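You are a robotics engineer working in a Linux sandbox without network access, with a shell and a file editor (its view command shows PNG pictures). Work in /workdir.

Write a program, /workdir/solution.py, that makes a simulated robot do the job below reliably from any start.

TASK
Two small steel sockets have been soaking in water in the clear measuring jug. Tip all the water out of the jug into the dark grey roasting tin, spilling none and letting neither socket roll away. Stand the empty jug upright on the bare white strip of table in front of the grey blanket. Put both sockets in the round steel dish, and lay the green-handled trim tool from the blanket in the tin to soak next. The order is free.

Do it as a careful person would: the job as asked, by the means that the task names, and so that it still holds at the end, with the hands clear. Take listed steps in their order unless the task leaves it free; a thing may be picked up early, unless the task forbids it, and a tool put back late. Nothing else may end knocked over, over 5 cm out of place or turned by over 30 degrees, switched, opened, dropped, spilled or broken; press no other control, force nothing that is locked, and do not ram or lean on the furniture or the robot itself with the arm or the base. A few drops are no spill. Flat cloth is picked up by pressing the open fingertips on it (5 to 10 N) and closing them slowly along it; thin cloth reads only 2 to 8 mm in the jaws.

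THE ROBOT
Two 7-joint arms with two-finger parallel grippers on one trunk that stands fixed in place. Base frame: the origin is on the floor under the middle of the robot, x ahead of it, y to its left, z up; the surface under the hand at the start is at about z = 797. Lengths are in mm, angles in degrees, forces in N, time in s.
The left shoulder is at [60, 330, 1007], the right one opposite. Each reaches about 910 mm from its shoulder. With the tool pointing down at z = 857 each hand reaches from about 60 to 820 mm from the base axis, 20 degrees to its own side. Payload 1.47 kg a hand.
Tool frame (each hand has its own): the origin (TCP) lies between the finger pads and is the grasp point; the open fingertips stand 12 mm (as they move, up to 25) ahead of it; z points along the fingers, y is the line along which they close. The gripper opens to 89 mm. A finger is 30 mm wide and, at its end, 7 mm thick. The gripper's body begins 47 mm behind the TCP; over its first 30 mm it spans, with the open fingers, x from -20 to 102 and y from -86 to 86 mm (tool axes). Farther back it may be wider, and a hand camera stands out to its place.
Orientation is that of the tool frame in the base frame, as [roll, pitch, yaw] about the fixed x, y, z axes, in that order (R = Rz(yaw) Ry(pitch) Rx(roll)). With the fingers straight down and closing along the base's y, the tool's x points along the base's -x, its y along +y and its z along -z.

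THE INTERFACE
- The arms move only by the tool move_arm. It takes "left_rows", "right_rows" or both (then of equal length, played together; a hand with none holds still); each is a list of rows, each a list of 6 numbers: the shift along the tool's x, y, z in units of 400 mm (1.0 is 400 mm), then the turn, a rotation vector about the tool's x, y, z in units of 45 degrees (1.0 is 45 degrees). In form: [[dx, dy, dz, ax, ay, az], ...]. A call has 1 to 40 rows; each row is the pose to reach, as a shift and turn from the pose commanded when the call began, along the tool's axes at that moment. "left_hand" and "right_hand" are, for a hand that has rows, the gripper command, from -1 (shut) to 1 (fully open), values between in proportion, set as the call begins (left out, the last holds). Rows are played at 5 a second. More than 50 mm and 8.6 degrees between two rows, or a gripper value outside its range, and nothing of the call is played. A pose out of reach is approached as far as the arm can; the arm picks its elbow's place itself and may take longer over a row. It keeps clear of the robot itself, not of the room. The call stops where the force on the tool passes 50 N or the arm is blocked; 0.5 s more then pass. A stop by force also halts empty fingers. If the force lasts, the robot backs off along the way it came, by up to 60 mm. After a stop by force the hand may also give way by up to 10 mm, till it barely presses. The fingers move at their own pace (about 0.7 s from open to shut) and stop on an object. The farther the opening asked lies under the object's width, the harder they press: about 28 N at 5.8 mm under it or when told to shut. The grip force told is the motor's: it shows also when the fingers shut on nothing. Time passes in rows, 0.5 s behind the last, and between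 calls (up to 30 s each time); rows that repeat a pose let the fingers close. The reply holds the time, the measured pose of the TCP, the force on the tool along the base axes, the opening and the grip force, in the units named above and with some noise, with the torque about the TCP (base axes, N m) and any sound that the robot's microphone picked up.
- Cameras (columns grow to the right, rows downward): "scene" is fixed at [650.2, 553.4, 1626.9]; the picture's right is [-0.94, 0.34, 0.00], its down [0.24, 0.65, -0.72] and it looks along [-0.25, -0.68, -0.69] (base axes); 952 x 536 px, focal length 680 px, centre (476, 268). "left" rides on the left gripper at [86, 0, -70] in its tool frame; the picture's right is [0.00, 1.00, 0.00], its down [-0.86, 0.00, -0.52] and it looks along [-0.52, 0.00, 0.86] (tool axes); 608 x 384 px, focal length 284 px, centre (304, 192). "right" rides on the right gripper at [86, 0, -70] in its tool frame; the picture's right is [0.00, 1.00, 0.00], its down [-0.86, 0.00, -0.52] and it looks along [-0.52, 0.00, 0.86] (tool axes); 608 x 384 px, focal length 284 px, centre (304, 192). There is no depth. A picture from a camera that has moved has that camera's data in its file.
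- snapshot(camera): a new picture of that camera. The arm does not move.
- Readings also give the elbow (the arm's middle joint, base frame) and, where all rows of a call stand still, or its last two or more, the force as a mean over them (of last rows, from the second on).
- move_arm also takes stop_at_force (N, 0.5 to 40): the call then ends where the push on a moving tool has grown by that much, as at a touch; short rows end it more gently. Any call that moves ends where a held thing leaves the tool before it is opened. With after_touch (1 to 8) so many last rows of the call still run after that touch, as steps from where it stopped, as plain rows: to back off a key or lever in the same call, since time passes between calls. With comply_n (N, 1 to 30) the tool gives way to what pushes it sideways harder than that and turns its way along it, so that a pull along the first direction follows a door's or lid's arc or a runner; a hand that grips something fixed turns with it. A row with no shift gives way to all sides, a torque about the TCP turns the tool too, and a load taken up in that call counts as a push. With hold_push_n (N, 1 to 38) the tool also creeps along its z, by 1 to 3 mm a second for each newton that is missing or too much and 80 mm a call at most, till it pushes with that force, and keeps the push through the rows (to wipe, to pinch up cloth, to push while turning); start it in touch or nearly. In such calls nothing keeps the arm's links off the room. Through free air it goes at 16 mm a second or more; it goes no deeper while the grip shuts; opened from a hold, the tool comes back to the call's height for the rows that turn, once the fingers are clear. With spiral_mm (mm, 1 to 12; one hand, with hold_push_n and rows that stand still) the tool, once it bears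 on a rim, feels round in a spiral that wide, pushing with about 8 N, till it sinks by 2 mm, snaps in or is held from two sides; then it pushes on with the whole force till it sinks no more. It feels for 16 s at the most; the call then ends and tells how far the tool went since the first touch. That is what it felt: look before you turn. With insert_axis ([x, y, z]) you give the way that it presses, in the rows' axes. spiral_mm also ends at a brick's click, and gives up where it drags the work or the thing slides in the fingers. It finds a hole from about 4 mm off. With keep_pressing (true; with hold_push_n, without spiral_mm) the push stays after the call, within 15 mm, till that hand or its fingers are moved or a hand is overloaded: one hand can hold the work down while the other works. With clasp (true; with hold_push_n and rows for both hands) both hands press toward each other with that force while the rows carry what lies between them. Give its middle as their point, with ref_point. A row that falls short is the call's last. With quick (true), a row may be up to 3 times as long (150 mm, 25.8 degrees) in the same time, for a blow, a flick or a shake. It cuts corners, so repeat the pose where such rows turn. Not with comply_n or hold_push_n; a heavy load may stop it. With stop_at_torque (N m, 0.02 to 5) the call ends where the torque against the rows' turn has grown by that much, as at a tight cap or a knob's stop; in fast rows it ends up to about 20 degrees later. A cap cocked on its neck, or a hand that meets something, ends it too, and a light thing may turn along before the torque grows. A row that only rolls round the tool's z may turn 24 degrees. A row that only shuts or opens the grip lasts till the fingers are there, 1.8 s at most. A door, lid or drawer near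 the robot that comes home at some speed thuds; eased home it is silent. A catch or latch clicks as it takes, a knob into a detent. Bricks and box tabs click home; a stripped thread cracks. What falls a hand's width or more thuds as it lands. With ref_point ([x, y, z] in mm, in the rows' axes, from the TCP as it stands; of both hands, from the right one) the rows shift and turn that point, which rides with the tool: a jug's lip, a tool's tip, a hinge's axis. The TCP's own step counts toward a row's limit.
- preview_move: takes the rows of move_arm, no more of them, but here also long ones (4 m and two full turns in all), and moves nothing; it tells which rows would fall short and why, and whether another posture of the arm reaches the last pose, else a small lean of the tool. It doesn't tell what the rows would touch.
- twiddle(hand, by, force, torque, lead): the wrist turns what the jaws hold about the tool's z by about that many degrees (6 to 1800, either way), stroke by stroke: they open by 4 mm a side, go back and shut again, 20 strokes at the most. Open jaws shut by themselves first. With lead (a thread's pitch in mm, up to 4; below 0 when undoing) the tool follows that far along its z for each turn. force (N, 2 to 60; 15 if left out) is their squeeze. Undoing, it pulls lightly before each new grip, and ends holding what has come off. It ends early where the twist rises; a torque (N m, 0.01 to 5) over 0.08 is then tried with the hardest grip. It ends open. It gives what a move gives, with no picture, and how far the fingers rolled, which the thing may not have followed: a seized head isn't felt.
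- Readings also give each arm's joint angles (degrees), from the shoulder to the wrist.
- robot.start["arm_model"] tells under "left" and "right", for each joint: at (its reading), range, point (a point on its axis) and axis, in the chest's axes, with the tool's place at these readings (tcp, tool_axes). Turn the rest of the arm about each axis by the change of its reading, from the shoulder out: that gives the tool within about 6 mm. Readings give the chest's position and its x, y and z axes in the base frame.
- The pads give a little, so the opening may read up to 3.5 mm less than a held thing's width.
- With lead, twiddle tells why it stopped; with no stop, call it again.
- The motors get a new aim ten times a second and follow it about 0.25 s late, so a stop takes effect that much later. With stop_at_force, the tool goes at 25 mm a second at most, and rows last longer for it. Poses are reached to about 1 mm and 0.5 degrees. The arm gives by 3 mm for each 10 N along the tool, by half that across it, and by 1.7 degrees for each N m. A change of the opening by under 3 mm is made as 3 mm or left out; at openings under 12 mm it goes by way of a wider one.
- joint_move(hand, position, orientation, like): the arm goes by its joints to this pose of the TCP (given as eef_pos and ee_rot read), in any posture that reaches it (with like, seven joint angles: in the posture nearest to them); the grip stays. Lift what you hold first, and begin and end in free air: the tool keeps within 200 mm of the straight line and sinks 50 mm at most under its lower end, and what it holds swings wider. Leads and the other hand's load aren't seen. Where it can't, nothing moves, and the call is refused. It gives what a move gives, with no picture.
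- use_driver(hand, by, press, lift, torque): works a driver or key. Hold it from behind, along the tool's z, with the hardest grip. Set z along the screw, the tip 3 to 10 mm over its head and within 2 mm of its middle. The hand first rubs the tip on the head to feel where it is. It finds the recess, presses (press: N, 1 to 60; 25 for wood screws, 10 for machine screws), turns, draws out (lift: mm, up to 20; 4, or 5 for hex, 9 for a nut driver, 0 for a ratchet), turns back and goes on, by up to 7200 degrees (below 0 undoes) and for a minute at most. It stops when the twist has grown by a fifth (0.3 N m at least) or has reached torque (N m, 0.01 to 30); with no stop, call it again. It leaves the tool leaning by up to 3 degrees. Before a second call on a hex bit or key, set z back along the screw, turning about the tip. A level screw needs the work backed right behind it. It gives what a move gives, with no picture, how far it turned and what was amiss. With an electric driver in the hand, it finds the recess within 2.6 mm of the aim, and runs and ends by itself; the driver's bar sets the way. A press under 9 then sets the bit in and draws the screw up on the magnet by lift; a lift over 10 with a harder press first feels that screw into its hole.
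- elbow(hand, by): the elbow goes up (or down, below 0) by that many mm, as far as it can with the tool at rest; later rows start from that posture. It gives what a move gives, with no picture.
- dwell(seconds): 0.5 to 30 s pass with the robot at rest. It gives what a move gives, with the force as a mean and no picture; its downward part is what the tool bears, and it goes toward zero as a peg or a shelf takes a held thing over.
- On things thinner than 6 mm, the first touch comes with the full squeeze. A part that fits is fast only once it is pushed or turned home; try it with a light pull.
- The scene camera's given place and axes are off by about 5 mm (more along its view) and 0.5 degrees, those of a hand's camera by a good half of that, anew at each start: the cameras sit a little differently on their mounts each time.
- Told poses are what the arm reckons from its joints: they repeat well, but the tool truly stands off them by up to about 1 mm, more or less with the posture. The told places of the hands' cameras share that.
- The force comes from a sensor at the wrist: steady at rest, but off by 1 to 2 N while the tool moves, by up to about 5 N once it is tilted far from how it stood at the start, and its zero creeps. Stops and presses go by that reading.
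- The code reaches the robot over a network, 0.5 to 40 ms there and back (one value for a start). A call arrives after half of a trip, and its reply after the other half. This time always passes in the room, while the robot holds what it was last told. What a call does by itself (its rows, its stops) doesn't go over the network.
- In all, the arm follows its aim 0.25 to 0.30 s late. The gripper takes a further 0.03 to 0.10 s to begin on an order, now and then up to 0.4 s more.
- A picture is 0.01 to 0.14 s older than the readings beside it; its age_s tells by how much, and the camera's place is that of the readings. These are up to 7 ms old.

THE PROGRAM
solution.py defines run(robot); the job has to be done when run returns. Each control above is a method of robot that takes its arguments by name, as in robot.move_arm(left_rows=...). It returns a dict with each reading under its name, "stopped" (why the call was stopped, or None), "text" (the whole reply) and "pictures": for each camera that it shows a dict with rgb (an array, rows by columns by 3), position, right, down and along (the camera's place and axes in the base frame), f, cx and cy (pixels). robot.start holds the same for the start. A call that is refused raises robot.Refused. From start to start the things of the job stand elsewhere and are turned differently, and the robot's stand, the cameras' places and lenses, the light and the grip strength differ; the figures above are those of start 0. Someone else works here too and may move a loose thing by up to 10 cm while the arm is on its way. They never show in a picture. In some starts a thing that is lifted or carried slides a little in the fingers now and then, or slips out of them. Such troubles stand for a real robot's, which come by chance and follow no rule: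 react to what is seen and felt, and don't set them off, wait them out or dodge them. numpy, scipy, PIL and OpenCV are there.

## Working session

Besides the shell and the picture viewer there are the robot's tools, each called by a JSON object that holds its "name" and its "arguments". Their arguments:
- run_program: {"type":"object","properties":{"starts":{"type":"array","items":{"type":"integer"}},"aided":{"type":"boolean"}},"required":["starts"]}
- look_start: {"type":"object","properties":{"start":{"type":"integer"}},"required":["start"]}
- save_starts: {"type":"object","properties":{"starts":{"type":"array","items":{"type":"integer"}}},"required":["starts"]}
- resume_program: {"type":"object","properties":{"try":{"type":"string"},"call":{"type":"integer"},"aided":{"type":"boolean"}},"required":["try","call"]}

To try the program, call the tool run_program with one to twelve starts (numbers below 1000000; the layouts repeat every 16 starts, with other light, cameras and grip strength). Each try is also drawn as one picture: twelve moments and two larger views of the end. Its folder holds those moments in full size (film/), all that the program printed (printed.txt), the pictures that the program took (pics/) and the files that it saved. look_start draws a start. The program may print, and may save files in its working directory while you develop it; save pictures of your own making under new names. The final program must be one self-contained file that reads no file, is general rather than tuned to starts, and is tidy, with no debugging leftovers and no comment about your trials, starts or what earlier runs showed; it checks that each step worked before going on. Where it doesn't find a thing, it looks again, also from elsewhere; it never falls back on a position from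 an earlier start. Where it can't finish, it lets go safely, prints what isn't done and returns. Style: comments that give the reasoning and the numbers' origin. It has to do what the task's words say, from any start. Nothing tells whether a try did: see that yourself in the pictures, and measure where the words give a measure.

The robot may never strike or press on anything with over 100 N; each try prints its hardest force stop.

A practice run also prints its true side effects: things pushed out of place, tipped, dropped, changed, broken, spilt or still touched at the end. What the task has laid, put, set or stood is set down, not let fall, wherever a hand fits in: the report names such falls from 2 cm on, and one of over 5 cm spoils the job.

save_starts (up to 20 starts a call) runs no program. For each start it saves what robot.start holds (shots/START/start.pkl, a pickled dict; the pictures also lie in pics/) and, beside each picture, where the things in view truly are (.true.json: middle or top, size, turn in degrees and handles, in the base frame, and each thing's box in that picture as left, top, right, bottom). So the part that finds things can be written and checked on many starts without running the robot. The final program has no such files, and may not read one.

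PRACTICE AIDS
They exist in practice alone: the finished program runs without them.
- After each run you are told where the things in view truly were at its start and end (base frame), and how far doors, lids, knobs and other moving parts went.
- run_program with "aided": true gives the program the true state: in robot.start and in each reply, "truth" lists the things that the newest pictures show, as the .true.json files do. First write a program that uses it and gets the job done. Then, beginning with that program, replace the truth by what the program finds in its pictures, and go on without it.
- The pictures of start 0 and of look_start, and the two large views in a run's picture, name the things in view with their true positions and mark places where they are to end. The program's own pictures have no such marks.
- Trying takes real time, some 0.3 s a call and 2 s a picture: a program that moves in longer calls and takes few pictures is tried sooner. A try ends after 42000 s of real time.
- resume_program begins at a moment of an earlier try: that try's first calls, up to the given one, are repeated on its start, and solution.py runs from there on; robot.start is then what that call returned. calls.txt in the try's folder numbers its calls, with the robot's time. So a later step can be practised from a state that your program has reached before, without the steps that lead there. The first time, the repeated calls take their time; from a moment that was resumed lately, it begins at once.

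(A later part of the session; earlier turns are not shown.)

View /workdir/runs/020_start243/film.png

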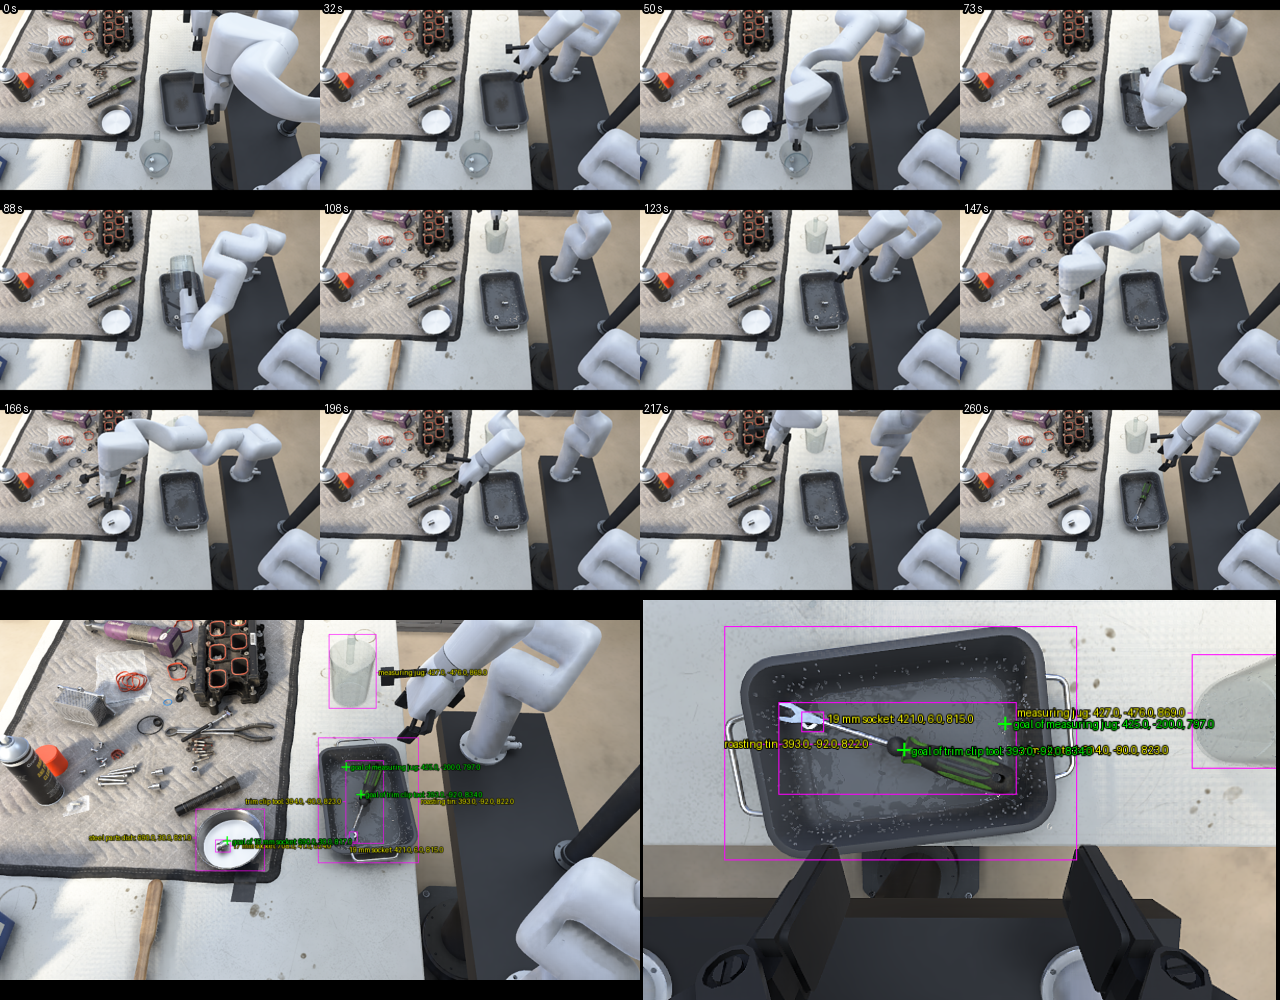

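View /workdir/runs/020_start241/film.png

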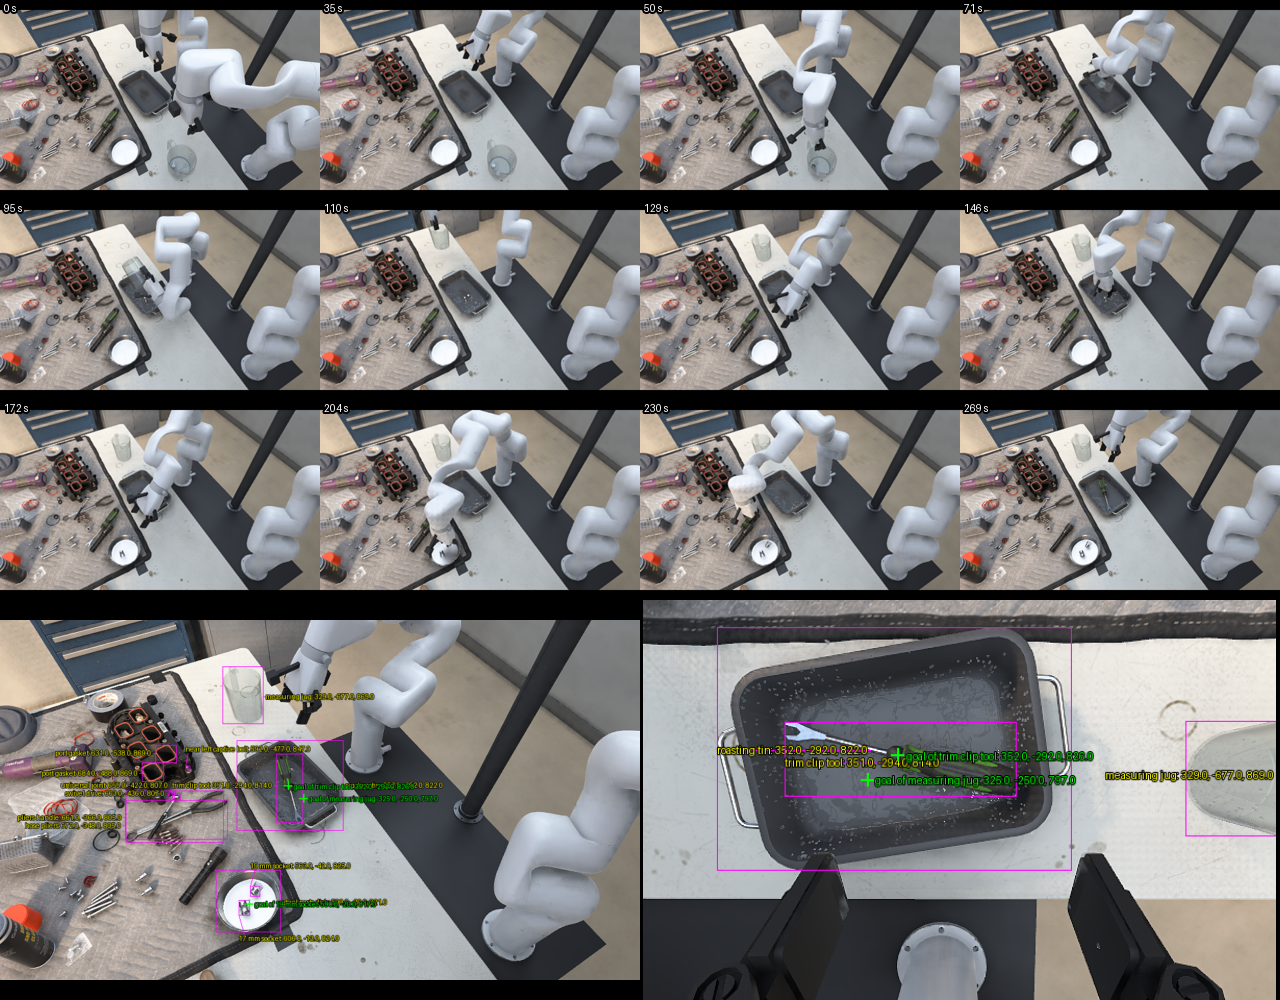

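```bash
cd /workdir; ls; ls dev | head -100; wc -l dev/p*.py; cat dev/mk.sh dev/mkdev.sh; cat dev/p1_base.py
```

```text
dev
pics
runs
shots
solution.py
start0
a.png
b.png
c.png
c1.py
c10.py
c2.py
c3.py
c4.py
c5.py
c6.py
c7.py
c8.py
c9.py
common.py
d1.py
d2.py
d3.py
d4.py
d5.py
d6.py
d7.py
data.py
e1.py
e2.py
e3.py
e4.py
final_a.py
full.py
g0.png
g1.png
g2.png
g3.png
h0.png
k1.py
k2.py
k3.py
k4.py
k5.py
kin.py
lib.py
lib0.py
mk.sh
mkdev.sh
o1.txt
o2.txt
old_solution.py
p1_base.py
p2_view.py
p3_find.py
p4_job.py
p4_job_014.py
p4_job_repick.py
show.py
spots.py
spots2.py
sw.py
t_aided.py
wrap.py
x_pour.py
x_relay.py
x_sockdrop.py
x_stray.py
x_tooldrop.py
z0.png
   354 dev/p1_base.py
   148 dev/p2_view.py
   150 dev/p3_find.py
   496 dev/p4_job.py
   467 dev/p4_job_014.py
   511 dev/p4_job_repick.py
  2126 total
cd /workdir/dev; cat p1_base.py p2_view.py p3_find.py p4_job.py > full.py
cd /workdir/dev; sh mk.sh; cat full.py wrap.py $1 > /workdir/solution.py
"""Empty the jug into the tin, stand it on the strip, move the sockets to the dish, lay the trim tool in the tin.

The hand cameras find each thing by fitting its measured outline to the edges in a picture. A model of each arm tells
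beforehand whether a posture can follow a whole way, from the grip to the setting down. Every step looks, does a piece
of its work and looks again, so a thing that has been moved or has slipped is found anew.

Lengths are in mm and angles in degrees, in the robot's base frame unless a comment says otherwise.
A pose is a pair (position, rotation matrix). The place of a thing on the table is (x, y, heading).
"""
from collections import Counter
from itertools import groupby

import cv2
import numpy as np
from scipy import ndimage
from scipy.optimize import minimize
from scipy.spatial.transform import Rotation

X, Y, Z = np.eye(3)
TABLE = 797.0                 # height of the table top, from the robot's data sheet
OPEN = 89.0                   # the gripper's full opening
LOW = TABLE + 105             # TCP height at which the fingertips pass 30 mm over the tin and the dish
TRAVEL = TABLE + 200          # TCP height at which the fingertips pass 30 mm over the jug, the tallest thing in reach


class Trouble(Exception):
    """A step did not work out; the text says what was seen or felt."""


class Missing(Trouble):
    """A thing was not found, although it was looked for from several places."""


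# ---------------------------------------------------------------------------------------------- geometry

def unit(v):
    return np.asarray(v, float) / np.linalg.norm(v)


def turn(axis, degrees):
    return Rotation.from_rotvec(unit(axis) * np.radians(degrees)).as_matrix()


def heading(degrees):
    return np.array([np.cos(np.radians(degrees)), np.sin(np.radians(degrees)), 0.0])


def bearing(v):
    return np.degrees(np.arctan2(v[1], v[0]))


def wrap(degrees, period=360):
    return (degrees + period / 2) % period - period / 2


def at(place, z):
    return np.array([place[0], place[1], z], float)


def gap(a, b):
    """Distance in plan view; either may be a table of points."""
    return np.linalg.norm(np.asarray(a)[..., :2] - np.asarray(b)[..., :2], axis=-1)


def angle_between(a, b):
    return np.degrees(Rotation.from_matrix(a.T @ b).magnitude())


def hand_down(side, lean=0):
    """Fingers down, with the tool's x (where its camera rides) toward this heading. A lean that way adds reach."""
    x, y = heading(side), heading(side - 90)
    return turn(y, lean) @ np.column_stack([x, y, -Z])


def raised(pose, by):
    return pose[0] + Z * by, pose[1]


def route(poses, step=35.0, degrees=7.0):
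    """Poses along straight lines through the given ones (without the first), close enough to be played as rows."""
    out = []
    for (p0, r0), (p1, r1) in zip(poses, poses[1:]):
        spin = Rotation.from_matrix(r0.T @ r1).as_rotvec()
        n = int(np.ceil(max(np.linalg.norm(p1 - p0) / step, np.degrees(np.linalg.norm(spin)) / degrees, 1e-3)))
        out += [(p0 + (p1 - p0) * k / n, r0 @ Rotation.from_rotvec(spin * k / n).as_matrix()) for k in range(1, n + 1)]
    return out


def box_distance(u, v, half, corner):
    """Signed distance to a rectangle with round corners, below zero inside."""
    du, dv = np.abs(u) - half[0] + corner, np.abs(v) - half[1] + corner
    return np.hypot(np.maximum(du, 0), np.maximum(dv, 0)) + np.minimum(np.maximum(du, dv), 0) - corner


def local(place, points):
    """Plan coordinates of points along and across a thing's heading."""
    d = np.asarray(points)[..., :2] - np.asarray(place)[:2]
    return d @ heading(place[2])[:2], d @ heading(place[2] + 90)[:2]


def beside(place, along, across, z):
    return at(place, z) + along * heading(place[2]) + across * heading(place[2] + 90)


# ---------------------------------------------------------------------------------------------- the arms

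class Kinematics:
    """One arm's model. The controller follows rows with the least joint motion, so least-squares steps foretell
    its postures. All methods work on a stack of postures at once."""

    def __init__(self, start, hand, standing):
        model = start["arm_model"][hand]
        axes, origin = np.array(start["chest axes"]).T, np.array(start["chest position"])
        self.zero = np.array(model["at"])
        self.low, self.high = np.array(model["range"]).T
        self.points = np.array(model["point"]) @ axes.T + origin
        self.axes = np.array([unit(axes @ a) for a in model["axis"]])
        self.cross = [np.cross(np.eye(3), a) for a in self.axes]
        self.tcp = axes @ model["tcp"] + origin
        self.tool = Rotation.from_matrix(axes @ np.array(model["tool_axes"]).T).as_matrix()
        self.shoulder = self.points[0]
        self.standing = standing
        self.shunned = []       # postures that the controller, which keeps its own margins, would not take or pass

    def forward(self, q):
        """TCP, tool axes, and a point and the direction of each joint's axis."""
        rot, shift = np.tile(np.eye(3), (len(q), 1, 1)), np.zeros((len(q), 3))
        points, axes = np.empty((2, len(q), 7, 3))
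        a = np.radians(q - self.zero)[:, :, None, None]
        for i, k in enumerate(self.cross):
            points[:, i], axes[:, i] = rot @ self.points[i] + shift, rot @ self.axes[i]
            rot = rot @ (np.eye(3) + np.sin(a[:, i]) * k + (1 - np.cos(a[:, i])) * (k @ k))
            shift = points[:, i] - rot @ self.points[i]
        return rot @ self.tcp + shift, rot @ self.tool, points, axes

    def solve(self, q, pose, steps):
        """Postures moved toward the pose, and the error left (mm; a radian counts as the hand's length, 250 mm)."""
        for _ in range(steps):
            tcp, tool, points, axes = self.forward(q)
            spin = Rotation.from_matrix(pose[1] @ tool.transpose(0, 2, 1)).as_rotvec()
            error = np.hstack([(pose[0] - tcp) / 250, spin])
            jt = np.concatenate([np.cross(axes, tcp[:, None] - points) / 250, axes], 2)
            damped = jt.transpose(0, 2, 1) @ jt + 1e-3 * np.eye(6)
            dq = np.degrees(jt @ np.linalg.solve(damped, error[..., None]))[..., 0]
            q = np.clip(q + dq * 25 / np.maximum(np.abs(dq).max(1, keepdims=True), 25), self.low, self.high)
        return q, 250 * np.linalg.norm(error, axis=1)

    def room(self, q):
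        """The least room a posture leaves: degrees to a joint's end or a straight elbow, mm to the table, the
        arms' bases, the mast and what stands on the table. Balls of the links' measured thickness stand for the arm."""
        tcp, tool, points, _ = self.forward(q)
        room = np.minimum(np.minimum(q - self.low, self.high - q).min(1), q[:, 3] - 22)
        for posture in self.shunned:
            room = np.minimum(room, np.abs(q - posture).max(1) - 10)
        elbow, wrist, back = points[:, 3], points[:, 4], -tool[:, :, 2]
        balls = np.stack([elbow, (elbow + wrist) / 2, wrist, tcp + 250 * back, tcp + 170 * back], 1)
        radius = np.array([70, 60, 56, 45, 45])
        room = np.minimum(room, (balls[..., 2] - radius - TABLE).min(1))
        x, y, z = self.shoulder
        for post, top, thick, first in (((x, y), z + 50, 70, 2), ((x, -y), z + 300, 110, 0), ((-118, 0), 3000, 30, 0)):
            d = np.hypot(gap(balls, post), np.maximum(balls[..., 2] - top, 0))
            room = np.minimum(room, (d - radius - thick)[:, first:].min(1))
        for thing, place in self.standing.items():
            over = np.maximum(balls[..., 2] - TABLE - thing.height, 0)
            d = np.hypot(np.maximum(thing.distance(place, balls), 0), over)
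            room = np.minimum(room, (d - radius + 10).min(1))      # the balls are 10 mm fatter than the links
        return room

    def follow(self, q, poses):
        """The least room on the way through the poses; far below zero where the arm can't follow."""
        least = np.full(len(q), 99.0)
        for pose in poses:
            new, error = self.solve(q, pose, 4)
            # A joint that has to jump between two rows is passing a singular posture.
            least = np.minimum(least, np.minimum(self.room(new), 60 - 2 * np.abs(new - q).max(1)))
            least[error > 2] = -99
            q = new
            if least.max() < -50:
                break
        return least

    def postures(self, pose):
        """Postures at this pose with the arm leaning toward it, the elbow swung to either side by various amounts."""
        toward = self.axes[0, 2] * bearing(pose[0] - self.shoulder)
        seeds = [[toward - 0.7 * swing, lean, swing, 90, 0, 70, roll]
                 for swing in range(-90, 91, 15) for lean in (15, 45) for roll in (-110, 0, 110)]
        q, error = self.solve(np.clip(seeds, self.low, self.high), pose, 30)
        return q[(error < 1) & (q[:, 5] > 0)]


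class Arm:
    """Moves one hand and keeps its newest readings."""
    ROOM = 4          # a way with less room than this (mm or degrees) is not taken
    AMPLE = 15        # with this much there is no reason to look for a better posture

    def __init__(self, rig, hand):
        self.rig, self.hand = rig, hand
        self.kin = Kinematics(rig.robot.start, hand, rig.places)
        self.mount = Mount()
        self.mount.correct(rig.robot.start["pictures"][hand], self.pose, self.width)
        self.side = 1 if hand == "left" else -1
        self.parked = False

    def reading(self, name):
        return np.array(self.rig.last[f"{self.hand}_{name}"], float)

    @property
    def pose(self):
        return self.reading("eef_pos"), Rotation.from_euler("xyz", self.reading("ee_rot"), degrees=True).as_matrix()

    @property
    def width(self):
        return float(self.reading("width"))

    def play(self, poses, opening=None, **options):
        """Plays the poses as rows, five a second. Returns why the robot stopped, or None."""
        if opening is not None:
            options[f"{self.hand}_hand"] = float(np.clip(2 * opening / OPEN - 1, -1, 1))
        for i in range(0, len(poses), 40):
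            p0, r0 = self.pose
            rows = [np.r_[r0.T @ (p - p0) / 400, Rotation.from_matrix(r0.T @ r).as_rotvec(degrees=True) / 45].tolist()
                    for p, r in poses[i:i + 40]]
            stopped = self.rig.call("move_arm", **{f"{self.hand}_rows": rows}, **options)["stopped"]
            if stopped:
                return stopped
        return None

    def move(self, *poses, step=35.0, degrees=7.0, opening=None):
        """Goes through the poses in free air and checks that it got there. The last row is repeated to settle."""
        stopped = self.play(route([self.pose, *poses], step, degrees) + [poses[-1]], opening)
        if stopped:
            raise Trouble(stopped)
        if np.linalg.norm(self.pose[0] - poses[-1][0]) > 8 or angle_between(self.pose[1], poses[-1][1]) > 4:
            self.kin.shunned.append(self.reading("joint angles"))
            raise Trouble(f"the {self.hand} hand fell short of its aim")

    def feel(self, pose, force, step=4.0):
        """Creeps toward the pose. Returns whether it met something on the way."""
        return bool(self.play(route([self.pose, pose], step), stop_at_force=force))

    def grip(self, opening):
        self.play([self.pose] * 4, opening)
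        return self.width

    def weight(self):
        """The upward force on the tool, as a mean at rest."""
        self.rig.call("dwell", seconds=0.8)
        return self.reading("contact_force")[2]

    def room_from_here(self, poses):
        return self.kin.follow(self.reading("joint angles")[None], route([self.pose, *poses], 40, 10))[0]

    def best_posture(self, poses):
        """The posture at the first pose that leaves most room along all of them: (room, joint angles)."""
        q = self.kin.postures(poses[0])
        if not len(q):
            return -99, None
        room = np.minimum(self.kin.follow(q, route(poses, 40, 10)), self.kin.room(q))
        # Among postures with ample room, the one with the elbow most nearly on top keeps furthest from the table.
        best = np.argmax(np.minimum(room, self.AMPLE + 10) - 0.05 * np.abs(q[:, 2]))
        return room[best], q[best]

    def rise(self, height=TRAVEL):
        """Goes up to this height, drawing in toward the shoulder where the arm is too stretched for that."""
        p, r = self.pose
        if p[2] < height - 2:
            inward = unit(at(self.kin.shoulder - p, 0))
            ways = [[(at(p, max(p[2], LOW)), r), (at(p + inward * by, height), r)] for by in (0, 40, 80, 120, -40)]
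            self.move(*max(ways, key=lambda way: min(self.room_from_here(way), self.ROOM)))

    def go(self, pose, then=(), opening=None):
        """Brings the empty hand to the pose over the things on the table, in a posture fit for the poses after it."""
        self.rig.clear_for(self)
        p, r = self.pose
        way = [pose]
        if gap(p, pose[0]) > 30 or angle_between(r, pose[1]) > 15:
            self.rise()
            way = [raised(pose, max(TRAVEL - pose[0][2], 0)), pose]
        room = self.room_from_here([*way, *then])
        if room < (self.AMPLE if then else self.ROOM + 2):
            best, q = self.best_posture([*way, *then])
            if max(best, room) < self.ROOM:
                raise Trouble(f"the {self.hand} arm has no room for the way ahead")
            if best > room + 5 or room < self.ROOM:
                self.rise(TRAVEL + 50)
                self.swing(way[0], q)
        self.move(*way, opening=opening)

    def swing(self, pose, q):
        """Changes posture by the joints. The tool may dip 50 mm on the way, so both ends lie that much over TRAVEL."""
        high = raised(pose, max(TRAVEL + 50 - pose[0][2], 0))
        q, error = self.kin.solve(q[None], high, 20)
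        if error[0] > 1:
            q, high = self.kin.solve(q, pose, 20)[0], pose
        try:
            reply = self.rig.call("joint_move", hand=self.hand, position=high[0].tolist(), like=q[0].tolist(),
                                  orientation=Rotation.from_matrix(high[1]).as_euler("xyz", degrees=True).tolist())
        except Trouble:
            self.kin.shunned.append(q[0])
            raise
        if reply["stopped"]:
            raise Trouble(reply["stopped"])

    def park(self):
        """Draws the hand up and out to its own side, beyond the other arm's reach."""
        if not self.parked:
            self.rise()
            pose = at(self.kin.shoulder + [230, 260 * self.side, 0], TRAVEL + 50), hand_down(0)
            level = pose[0], hand_down(bearing(self.pose[1][:, 0]))
            if self.room_from_here([level]) > self.ROOM:
                self.move(level)
            else:
                self.rise(TRAVEL + 50)
                self.swing(pose, self.best_posture([pose])[1])
            self.parked = True

    def picture(self):
        picture = self.rig.call("snapshot", camera=self.hand)["pictures"][self.hand]
        return self.mount.correct(picture, self.pose, self.width)


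class Rig:
    """The robot with its two arms, of which only one is over the table at a time."""

    def __init__(self, robot):
        self.robot, self.last = robot, robot.start
        self.places = {}                # where each thing on the table was last seen
        self.right, self.left = Arm(self, "right"), Arm(self, "left")

    def call(self, name, **arguments):
        try:
            self.last = {**self.last, **getattr(self.robot, name)(**arguments)}
        except self.robot.Refused as refusal:
            raise Trouble(f"{name} was refused: {refusal}") from None
        return self.last

    def clear_for(self, arm):
        (self.left if arm is self.right else self.right).park()
        arm.parked = False

    def choose(self, ways, arms):
        """The first arm and way (a list of poses) with ample room, else the pair with the most."""
        best = -np.inf, None, None
        for arm in arms:
            for way in ways(arm):
                room = arm.best_posture(way)[0]
                if room > Arm.AMPLE - 4:
                    return arm, way
                best = max(best, (room, arm, way), key=lambda option: option[0])
        if best[0] < Arm.ROOM:
            raise Trouble("no arm has room for the way ahead")
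        return best[1:]
```

```bash
cd /workdir; cat dev/p4_job.py
```

```text
# ---------------------------------------------------------------------------------------------- grips and ways

# The jug is taken from above, one finger inside its wall and one outside its handle, which lie 50 mm apart. The two
# pads bear over their whole length, so it can't swing in the grip, and the hand stays over the water when it is tipped.
JUG_GRIP = np.array([-76.0, 0, 108])                          # leaves 10 mm between the rim and the gripper's body
JUG_HAND = turn(Y, -3.5) @ np.column_stack([-Y, -X, -Z])      # parallel to the jug's flared wall
JUG_LIP = np.array([71.0, 0, 145])
SLIDE = 22            # a held thing may have crept this far out of the fingers
SOCKET_GRIP = 27      # TCP over a socket's floor: the closing fingertips then stay 3 mm over it
TIN_FLOOR, DISH_FLOOR = TABLE + 3, TABLE + 16
TOOL_GRIP = TABLE + 31      # the fingertips reach 10 mm below the middle of the handle

# Stages of the pour: the tilt, the lip's place ahead of the tin's middle, the gap to the tin, and degrees per row.
# Water that falls from much higher than the tin's rim splashes over it. So the 145 mm long jug is dipped into the tin
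# foot first, which needs its lip 56 mm ahead, and the water (62 to 88 degrees) is let out at about 25 ml a second.
# The sockets slide at about 104 degrees; the lip is then low and drawn back, so they have the tin's length to stop in.
POUR = [(0, 56, 55, 3), (20, 56, 32, 3), (35, 56, 15, 3), (45, 56, 12, 3), (55, 56, 8, 3),
        (62, 56, 8, 0.5), (69, 56, 8, 0.5), (76, 56, 8, 0.5), (82, 56, 10, 0.5), (88, 56, 12, 0.5),
        (94, 15, 12, 0.8), (100, -25, 12, 0.8), (106, -25, 12, 0.8), (112, -25, 31, 0.8), (118, -25, 50, 0.8)]


def jug_held(foot, rot):
    return foot + rot @ JUG_GRIP, rot @ JUG_HAND


def jug_upright(place, height=0):
    return jug_held(at(place, TABLE + height), turn(Z, place[2]))


def jug_tipped(tin, toward, tilt, ahead, clear):
    """The hand's pose with the jug tipped toward a heading, its lip so far ahead of the tin's middle, and so high
    that the jug, slid or not, stays that clear of the tin."""
    body = np.array([p for h in np.linspace(-SLIDE, 145, 12) for p in circle(50 + max(h, 0) / 14.5, h)] + [JUG_LIP])
    rot = turn(heading(toward + 90), tilt) @ turn(Z, toward)
    lip = at(tin, 0) + heading(toward) * ahead
    points = (body - JUG_LIP) @ rot.T + lip
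    # The tin's wall rises 2 mm for each mm outward; it is taken as 5 mm nearer, for the error of the tin's place.
    wall = np.clip(TABLE + 50 + 2 * box_distance(*local(tin, points), (133, 87), 30), TIN_FLOOR, TABLE + 50)
    return jug_held(lip + Z * (wall + clear - points[:, 2]).max() - rot @ JUG_LIP, rot)


def pouring_ways(tin, over):
    """Ways to pour along the tin, each from a pose to look from, through POUR, to the jug upright again.
    over is extra height, to pass things that already lie in the tin."""
    for toward in wrap(tin[2] - 90, 180) + 90 + np.array([0, -12, 12, -180]):
        down = [jug_tipped(tin, toward, tilt, ahead, clear + over) for tilt, ahead, clear, _ in POUR]
        up = [jug_tipped(tin, toward, tilt, 0, 40 + over) for tilt in (100, 80, 60, 40, 20)]
        yield [(down[0][0] + [15, 0, 40], down[0][1]), *down, *up, down[0]]


def socket_grips(socket, across, floor, room, jug, tried):
    """Grips (pose, opening) for a socket, the best first. room(points) tells how far points are from what is around.
    The socket is up to 36 mm across and its place is known to 7 mm, hence the wide opening where there is room."""
    options = []
    for side in range(-180, 180, 15):
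        for opening in (54, 44):
            pose = at(socket, floor + SOCKET_GRIP), hand_down(side)
            faces = np.outer((-1, 1), (opening / 2, opening / 2 + 8)).ravel()
            pads = lattice((-15, 0, 15), faces, [0]) @ pose[1].T + pose[0]
            body = lattice((-45, 30, 110), (-70, 0, 70), [0]) @ pose[1].T + pose[0]
            clear = min(room(pads).min(), 7, 7 if jug is None else JUG.distance(jug, body).min())
            # A lying socket is held best square to its axis; the wrist has most room with the camera outward.
            merit = clear + 3 * (opening == 54) - 4 * abs(np.sin(np.radians(side + 90 - across))) - abs(side) / 50
            # A grip that was tried at this place has come to nothing, since the socket still lies there.
            merit -= sum(12 for p, r in tried if gap(p, socket) < 15 and angle_between(r, pose[1]) < 25)
            options.append((merit, pose, opening))
    return [option[1:] for option in sorted(options, key=lambda option: -option[0])[:6]]


def dish_ways(dish, others, shoulder):
    """Ways to set a socket down in the dish, well away from its wall and the others (offsets from its middle)."""
    side = bearing(dish - shoulder)
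    spots = lattice(span(36, 4), span(24, 4)).reshape(-1, 2)
    # The socket and the opened fingers cover 34 by 62 mm. The first socket leaves room for the second.
    clear = 63 - np.linalg.norm(np.abs(spots) + (17, 31), axis=1)
    for other in others or [-36 * heading(side)]:
        clear = np.minimum(clear, box_distance(*(local((0, 0, side), other) - spots).T, (17, 31), 5) - 17)
    spot = beside((*dish[:2], side), *spots[clear.argmax()], DISH_FLOOR + SOCKET_GRIP)
    for lean in (0, 12, 24):
        yield [raised((spot, hand_down(side, lean)), 75), (spot, hand_down(side, lean))]


def laying_ways(tin, now, lean):
    """Ways to lay the trim tool in the tin, the least turn from its heading now first. It is 249 mm long and the
    tin's floor 236 by 150, so it has to lie 24 degrees askew; its middle is 64 mm from the grip."""
    for toward in sorted(tin[2] + np.array([-24, 24, 156, 204]), key=lambda toward: abs(wrap(toward - now))):
        pose = beside((*tin[:2], toward), -64, 0, TOOL_GRIP + lean / 8), hand_down(toward, lean)
        yield [raised(pose, 105), pose]


# ---------------------------------------------------------------------------------------------- the job

class Job:
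    """Each step looks first. It returns True if it sees its work done; else it does a piece and is called again."""
    # From 430 mm up a picture covers about 900 by 400 mm. The first three cover the middle of the table, where the
    # arms work; the others are for a search.
    OVERVIEW = [(400, -200), (650, -100), (450, 200)]
    FURTHER = [(400, -550), (700, -400), (700, 200), (400, 480), (300, 0)]
    TRIES = 8           # for each step; it needs two at most when nothing goes wrong

    def __init__(self, robot):
        self.rig = Rig(robot)
        self.places, self.arms = self.rig.places, (self.rig.right, self.rig.left)
        self.overview, self.first_places = [], {}
        self.blanket = None             # x of the blanket's front edge
        self.pours, self.empty, self.stood, self.laid = 0, False, False, False
        self.delivered = 0              # how many sockets have been put in the dish
        self.tried = []                 # the grips that were tried on sockets
        self.held = None                # arm, thing, pose and opening to put it back with
        self.handled = False            # whether anything was picked up in this round
        self.slipped_at = None          # where the hand was after it last lost or put back something
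        self.spent, self.troubles = Counter(), {}       # for each step: the tries it has used, and its last trouble

    # ---- looking

    def look(self, target, height, offset=(0, 0)):
        """A picture from above, with the target a little over its middle, where the fingers hide nothing."""
        def ways(arm):
            out = unit(at(at(target, 0) - arm.kin.shoulder, 0))
            for shift in (0, 40, -40, 80, -80, -160):
                for side in (0, 30, -30, 60, -60):
                    eye = at(target, height) + at(offset, 0) + out * shift
                    pose = camera_pose(eye, at(target, TABLE) - 35 * heading(side), side)
                    yield [raised(pose, max(TRAVEL - pose[0][2], 0)), pose]
        arm, way = self.rig.choose(ways, self.arms)
        arm.go(way[-1], opening=OPEN)
        return arm.picture()

    def survey(self):
        self.overview = [self.look(target, TABLE + 430) for target in self.OVERVIEW]
        for thing in (TIN, DISH, JUG, TOOL):
            fits = [thing.locate(view, target, 300) for view, target in zip(self.overview, self.OVERVIEW)]
            place, fit = max(fits, key=lambda fit: fit[1])
            if fit > 0.85 * thing.enough:
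                self.places[thing] = place
        self.first_places = dict(self.places)
        return True

    def guesses(self, thing):
        """Where a thing was last seen, and then wherever a search of the table shows something like it."""
        if thing in self.places:
            yield self.places[thing]
        for target in self.OVERVIEW + self.FURTHER:
            place, fit = thing.locate(self.look(target, TABLE + 430), target, 300)
            if fit > 0.85 * thing.enough:
                yield place

    def find(self, thing, height=TABLE + 340, offset=(0, 0)):
        """A thing's place now, taken from a picture that has it near the middle, and that picture."""
        for guess in self.guesses(thing):
            for _ in range(3):
                view = self.look(guess, height, offset)
                place, fit = thing.locate(view, guess, 130)
                if fit < 0.85 * thing.enough:
                    break
                if fit > thing.enough and gap(place, guess) < 40:
                    self.places[thing] = place
                    return place, view
                guess = place
        self.places.pop(thing, None)
        raise Missing(f"the {thing.name} was not found")

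    def confirm(self, arm, thing):
        """The last look before a grip: the thing may have been moved while the hand was on its way."""
        place = thing.follow(arm.picture(), self.places[thing])
        if place is not self.places[thing]:
            if place is not None:
                self.places[thing] = place
            raise Trouble(f"the {thing.name} is not where it was")

    # ---- handling

    def take(self, arm, thing, grip, opening, widths, lift):
        """From just over the grip: feels its way down, shuts, checks the width of what it has, and lifts."""
        above = arm.pose
        touched = arm.feel(grip, 5, 3.5)
        blocked = touched and arm.pose[0][2] > grip[0][2] + 5
        if touched and not blocked:
            arm.move(raised(arm.pose, 2))
        width = None if blocked else arm.grip(0)
        if blocked or not widths[0] < width < widths[1]:
            arm.grip(opening)
            arm.move(above, step=15)
            raise Trouble("the fingers met something too early" if blocked else f"the fingers shut to {width:.0f} mm")
        self.held, self.handled = (arm, thing, arm.pose, opening), True
        self.places.pop(thing, None)
        arm.move(raised(grip, lift), step=15)

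    def bring(self, arm, goal, ways):
        """Carries what the hand holds over a goal, following it if it has been moved. Returns the way on from there."""
        for _ in range(4):
            place = self.places[goal]
            way = max(ways(place), key=lambda way: min(arm.room_from_here(way), Arm.AMPLE - 4))
            if arm.room_from_here(way) < Arm.ROOM:
                raise Trouble(f"the {goal.name} is out of this posture's reach")
            arm.move(way[0], step=22, degrees=5)
            found = goal.follow(arm.picture(), place)
            if found is None:
                # Higher up, and with the camera swung forward, the picture takes in more.
                p, r = way[0]
                arm.move((p + Z * 70, turn(r[:, 1], 15) @ r), step=22, degrees=5)
                found = goal.follow(arm.picture(), place)
                if found is None:
                    raise Trouble(f"the {goal.name} is not where it was")
            if found is place:
                return way
            self.places[goal] = found
        raise Trouble(f"the {goal.name} doesn't stay in one place")

    def set_down(self, arm, pose, opening):
        """Lowers what the hand holds until it is borne, opens and rises. It may hang lower than when it was taken."""
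        arm.move(raised(pose, SLIDE + 20), step=20)
        for _ in range(3):
            before = arm.pose[0][2]
            touched = arm.feel(raised(pose, -10), 3, 2.5)
            height = arm.pose[0][2] - pose[0][2]
            # An early touch may be a sagging end or the sensor's noise; it is firm when going on gains nothing.
            if not touched or height < 4 or before - arm.pose[0][2] < 3:
                break
        if arm.width < 12:
            raise Trouble("the held thing left the fingers")
        if not touched or height > SLIDE + 14:
            raise Trouble(f"the held thing was not borne where it should be, but {height:.0f} mm off that height")
        arm.grip(opening or arm.width + 14)
        self.held = None
        arm.move(raised(pose, 80), step=20)

    def let_go(self):
        """After trouble: puts back what the hand still holds, or notes where it lost it."""
        if self.held is None:
            return
        arm, thing, home, opening = self.held
        if arm.width > 12:
            try:
                arm.move(raised(arm.pose, 25), raised(home, 105), step=20, degrees=5)
                self.set_down(arm, home, opening)
            except Trouble:
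                if arm.width > 12:
                    arm.feel((at(arm.pose[0], TABLE + 15), arm.pose[1]), 4, 3)
                    arm.grip(opening)
                    arm.move(raised(arm.pose, 80), step=20)
        self.held, self.slipped_at = None, arm.pose[0]
        if thing:
            self.places[thing] = np.array([*arm.pose[0][:2], 0])

    # ---- the jug

    def free_spots(self, side):
        """Bare places for the jug in the middle of the strip, to the left (1) or right (-1) of the tin, the best first.
        From 310 mm off the tin's middle on, the jug leaves the hand room to work anywhere in the tin."""
        tin = self.places[TIN]
        for ahead, away in ((40, 380), (140, 320), (-60, 450)):
            target = tin[0] + ahead if self.blanket is None else self.blanket - 130, tin[1] + side * away
            view = self.look(target, TABLE + 430)
            if side < 0:
                self.blanket = blanket_edge(view, target) or self.blanket
            if self.blanket is not None:
                # The strip is 300 mm wide between the table's edge and the blanket.
                spots = [np.array([self.blanket - 150, tin[1] + side * d, 90]) for d in range(320, 521, 25)]
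                spots = [spot for spot in spots if bare(view, spot)]
                if spots:
                    # Where it is to stay it gets some more room; on the left the right arm has to reach it.
                    return sorted(spots, key=lambda spot: abs(gap(spot, tin) - (370 if side < 0 else 0)))
        raise Missing("no bare place was found on the strip")

    def standing_ways(self, spots):
        for spot in spots:
            if TIN.distance(self.places[TIN], spot) > 160:
                for toward in (spot[2], spot[2] + 30, spot[2] - 30):
                    yield [jug_upright((*spot[:2], toward), 100), jug_upright((*spot[:2], toward))]

    def pouring_ways(self, tin):
        # The sockets and the trim tool's handle, should they lie in the tin already, are less than 35 mm high.
        return pouring_ways(tin, 35 if self.pours or self.laid else 0)

    def pour(self, arm, unloaded):
        """Tips the held jug out into the tin. unloaded is the force reading of the empty hand."""
        for _ in range(2):
            way = self.bring(arm, TIN, self.pouring_ways)
            for pace, stages in groupby(zip(POUR, way[1:]), lambda stage: stage[0][3]):
                arm.move(*[pose for _, pose in stages], step=12, degrees=pace)
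            self.rig.call("dwell", seconds=2)
            self.pours += 1
            arm.move(*way[1 + len(POUR):], step=25, degrees=6)
            # The jug weighs 1.5 N, and 3 N or more with its water.
            if unloaded - arm.weight() < 2.4:
                break
        self.empty = True

    def jug_step(self):
        if self.stood:
            jug, view = self.find(JUG)
            inside = level(jug, 45, TABLE + 15, 1)
            # Seen through the jug, a socket reaches 0.35 or more and the bare floor 0.1.
            left_in = sockets_in(glint([view], inside), inside, gap(inside, jug) < 32, 0.24)
            if left_in and self.pours < 2 and self.delivered < 2:
                self.empty = False
            # Its foot is 100 mm wide; 75 mm from the strip's middle it is still 25 mm from either edge.
            if self.empty and abs(jug[0] - (self.blanket - 150)) < 75:
                return True
        self.stood = False
        tin, _ = self.find(TIN)
        spots = self.free_spots(-1)
        jug, _ = self.find(JUG)
        del self.places[JUG]            # it goes with the hand, so it is nothing to plan around
        picking = [jug_upright(jug, 70), jug_upright(jug), jug_upright(jug, 85)]
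        try:
            middles = [[]] if self.empty else list(self.pouring_ways(tin))
            ends = list(self.standing_ways(spots))[:6]
            ways = [picking + middle + end for middle in middles for end in ends]
            arm, way = self.rig.choose(lambda arm: ways, [self.rig.right])
            final = True
        except Trouble:
            # Beyond the right arm's reach: the left arm stands it next to the tin first.
            self.places[JUG] = jug
            spots = self.free_spots(1)
            del self.places[JUG]
            ways = [picking + end for end in self.standing_ways(spots)]
            arm, way = self.rig.choose(lambda arm: ways, [self.rig.left])
            final = False
        arm.go(way[0], then=way[1:], opening=78)
        self.places[JUG] = jug
        unloaded = arm.weight()
        self.confirm(arm, JUG)
        self.take(arm, JUG, way[1], 78, (44, 56), 85)
        if final and not self.empty:
            self.pour(arm, unloaded)
        ends = list(self.standing_ways(spots))
        end = max(ends, key=lambda end: min(arm.room_from_here(end), Arm.AMPLE - 4), default=None)
        if end is None or arm.room_from_here(end) < Arm.ROOM:
            raise Trouble("no bare place on the strip is within this posture's reach")
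        arm.move(end[0], step=22, degrees=5)
        self.set_down(arm, end[1], 78)
        spout = end[1][1] @ JUG_HAND.T @ X
        self.places[JUG], self.stood = np.array([*(end[1][0] - spout * JUG_GRIP[0])[:2], bearing(spout)]), final
        return False

    # ---- the sockets

    def close_look(self, place, floor, reach, allowed):
        """The sockets around a place and the heading square to each, from three sides."""
        lengthwise = 0, 0, wrap(place[2] - 90, 180) + 90
        offsets = [beside(lengthwise, *offset, 0) for offset in ((70, -20), (-70, -20), (0, 20))]
        views = [self.look(place, TABLE + 260, offset) for offset in offsets]
        points = level(place, reach, floor + 13, 1)
        sockets = sockets_in(glint(views, points), points, allowed(points))
        return [(socket, crosswise(views, socket)) for socket in sockets]

    def strays(self):
        """Places on the open table where something of a socket's size lies that wasn't there at first."""
        around = self.places[TIN] if self.slipped_at is None else self.slipped_at
        points = level(around, 300, TABLE + 13, 1)
        # A tall thing hides table beside it in a picture, the more the taller it is.
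        open_table = np.all([thing.distance(place, points) > thing.height / 4
                             for thing, place in [*self.places.items(), *self.first_places.items()]], 0)
        for target, before in zip(self.OVERVIEW, self.overview):
            yield from sockets_in(change(before, self.look(target, TABLE + 430), points), points, open_table)

    def socket_in_tin(self):
        """A socket's place, the heading square to it, the height of its floor and a function for the room around it."""
        def wall(points):
            return -box_distance(*local(tin, points), (120, 76), 20)

        def room(points):
            return np.min([wall(points)] + [gap(points, other) - 16 for other, _ in found[1:]], 0)

        tin, _ = self.find(TIN)
        # Once the trim tool lies in the tin, its steel would be taken for sockets.
        found = [] if self.laid else self.close_look(tin, TIN_FLOOR, 160, lambda points: wall(points) > 8)
        return (*found[0], TIN_FLOOR, room) if found else None

    def socket_on_table(self):
        """The same for a socket that has got onto the open table."""
        def room(points):
            return np.min([thing.distance(place, points) for thing, place in self.places.items()], 0)

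        for stray in self.strays():
            # Within 12 mm there is room for one socket only, so an edge beside it can't be taken for a second.
            found = self.close_look(at(stray, 0), TABLE + 2, 50, lambda points: gap(points, stray) < 12)
            if found:
                return *found[0], TABLE + 2, room
        raise Missing("no further socket was found in the tin or on the table")

    def sockets_in_dish(self):
        """The dish's place and the places of the sockets in it."""
        # Seen at a slant, a standing socket shows its dark side against the dish's bright floor.
        dish, view = self.find(DISH, TABLE + 290, (-90, -50))
        points = level(dish, 70, DISH_FLOOR + 11, 1)
        found = sockets_in(glint([view], points) * (gap(points, dish) < 58), points, gap(points, dish) < 50)
        # One picture may miss a socket or take a shadow for one, so an unexpected count is checked from three sides.
        if len(found) != min(self.delivered, 2):
            close = self.close_look(dish, DISH_FLOOR, 70, lambda points: gap(points, dish) < 50)
            found = [socket for socket, _ in close] or found
        return dish, found

    def socket_step(self):
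        dish, in_dish = self.sockets_in_dish()
        if len(in_dish) == 2 and self.delivered >= 2:
            return True
        found = self.socket_in_tin()
        if found is None and len(in_dish) == 2:
            # One has slipped into the dish. It belongs there, and near the wall the fingers would only shove the dish.
            print("A socket lies in the dish without having been set down there; it is left as it is")
            self.delivered = 2
            return True
        socket, across, floor, room = found or self.socket_on_table()
        others = [at(other - dish, 0) for other in in_dish]
        grips = socket_grips(socket, across, floor, room, self.places.get(JUG), self.tried)

        def ways(arm):
            for grip, _ in grips:
                for end in dish_ways(dish, others, arm.kin.shoulder):
                    yield [(at(socket, TRAVEL), grip[1]), grip, (at(socket, LOW + 10), grip[1]), *end]

        arm, way = self.rig.choose(ways, self.arms)
        opening = next(opening for grip, opening in grips if grip is way[1])
        self.tried.append(way[1])
        arm.go(raised(way[1], 60), then=way[1:], opening=opening)
        # The last look before the grip. The socket goes along if the tin is moved, so both are checked.
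        view, points = arm.picture(), level(socket, 50, socket[2], 1)
        pushed = TIN.follow(view, self.places[TIN]) if floor == TIN_FLOOR else None
        if (pushed is not None and pushed is not self.places[TIN]
                or not sockets_in(glint([view], points), points, gap(points, socket) < 8)):
            raise Trouble("the socket is not where it was")
        self.take(arm, None, way[1], opening, (17, 39), LOW + 10 - way[1][0][2])
        end = self.bring(arm, DISH, lambda dish: dish_ways(dish, others, arm.kin.shoulder))
        self.set_down(arm, end[1], None)
        self.delivered += 1
        return False

    # ---- the trim tool

    def tool_step(self):
        tin, _ = self.find(TIN)
        tool, _ = self.find(TOOL)
        ends = np.array([beside(tool, along, 0, 0) for along in (TOOL.low[0], TOOL.high[0])])
        self.laid = TIN.distance(tin, ends).max() < -14         # both ends are inside the rim, which is 9 mm wide
        if self.laid:
            return True

        def ways(_):
            for lean in (0, 15, 30):
                # The lower corner of a leaning fingertip dips, so the hand stays that much higher.
                grip = at(tool, TOOL_GRIP + lean / 8), hand_down(tool[2], lean)
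                for end in laying_ways(tin, tool[2], lean):
                    yield [raised(grip, 60), grip, raised(grip, 105), *end]

        arm, way = self.rig.choose(ways, self.arms)
        lean = np.degrees(np.arccos(min(-way[1][1][2, 2], 1)))
        arm.go(way[0], then=way[1:], opening=54)
        self.confirm(arm, TOOL)
        self.take(arm, TOOL, way[1], 54, (26, 38), 105)         # the handle is 34 mm thick
        end = self.bring(arm, TIN, lambda tin: laying_ways(tin, tool[2], lean))
        self.set_down(arm, end[1], 50)
        self.places[TOOL] = np.array([*end[1][0][:2], bearing(end[1][1][:, 0])])
        return False

    # ---- the whole

    def attempt(self, step):
        """Repeats a step until it sees its work done. Returns None, or the last trouble if it could not be done."""
        while self.spent[step] < self.TRIES:
            try:
                if step():
                    return None
                self.spent[step] += 1
            except Trouble as trouble:
                self.spent[step] += 1
                self.troubles[step] = trouble
                print(f"At {self.rig.last['clock']:.0f} s: {trouble}")
                try:
                    self.let_go()
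                except Trouble as further:
                    print(f"While letting go: {further}")
                if isinstance(trouble, Missing):
                    break
        return self.troubles.get(step, "it did not hold")


def run(robot):
    job = Job(robot)
    job.attempt(job.survey)
    steps = {"tip the jug out into the tin and stand it on the strip": job.jug_step,
             "put both sockets in the dish": job.socket_step,
             "lay the trim tool in the tin": job.tool_step}
    # Every further round sees whether everything still holds and mends what doesn't, until one has nothing to do.
    for later in (False, True, True, True):
        job.handled, troubles = False, {}
        for text, step in steps.items():
            troubles[text] = job.attempt(step)
            if troubles[text] and not later:
                break           # the later steps would make this one harder to mend
        if later and not job.handled:
            break
    for text, trouble in troubles.items():
        print(f"Not done: {text} ({trouble})" if trouble else f"Done: {text}")
```

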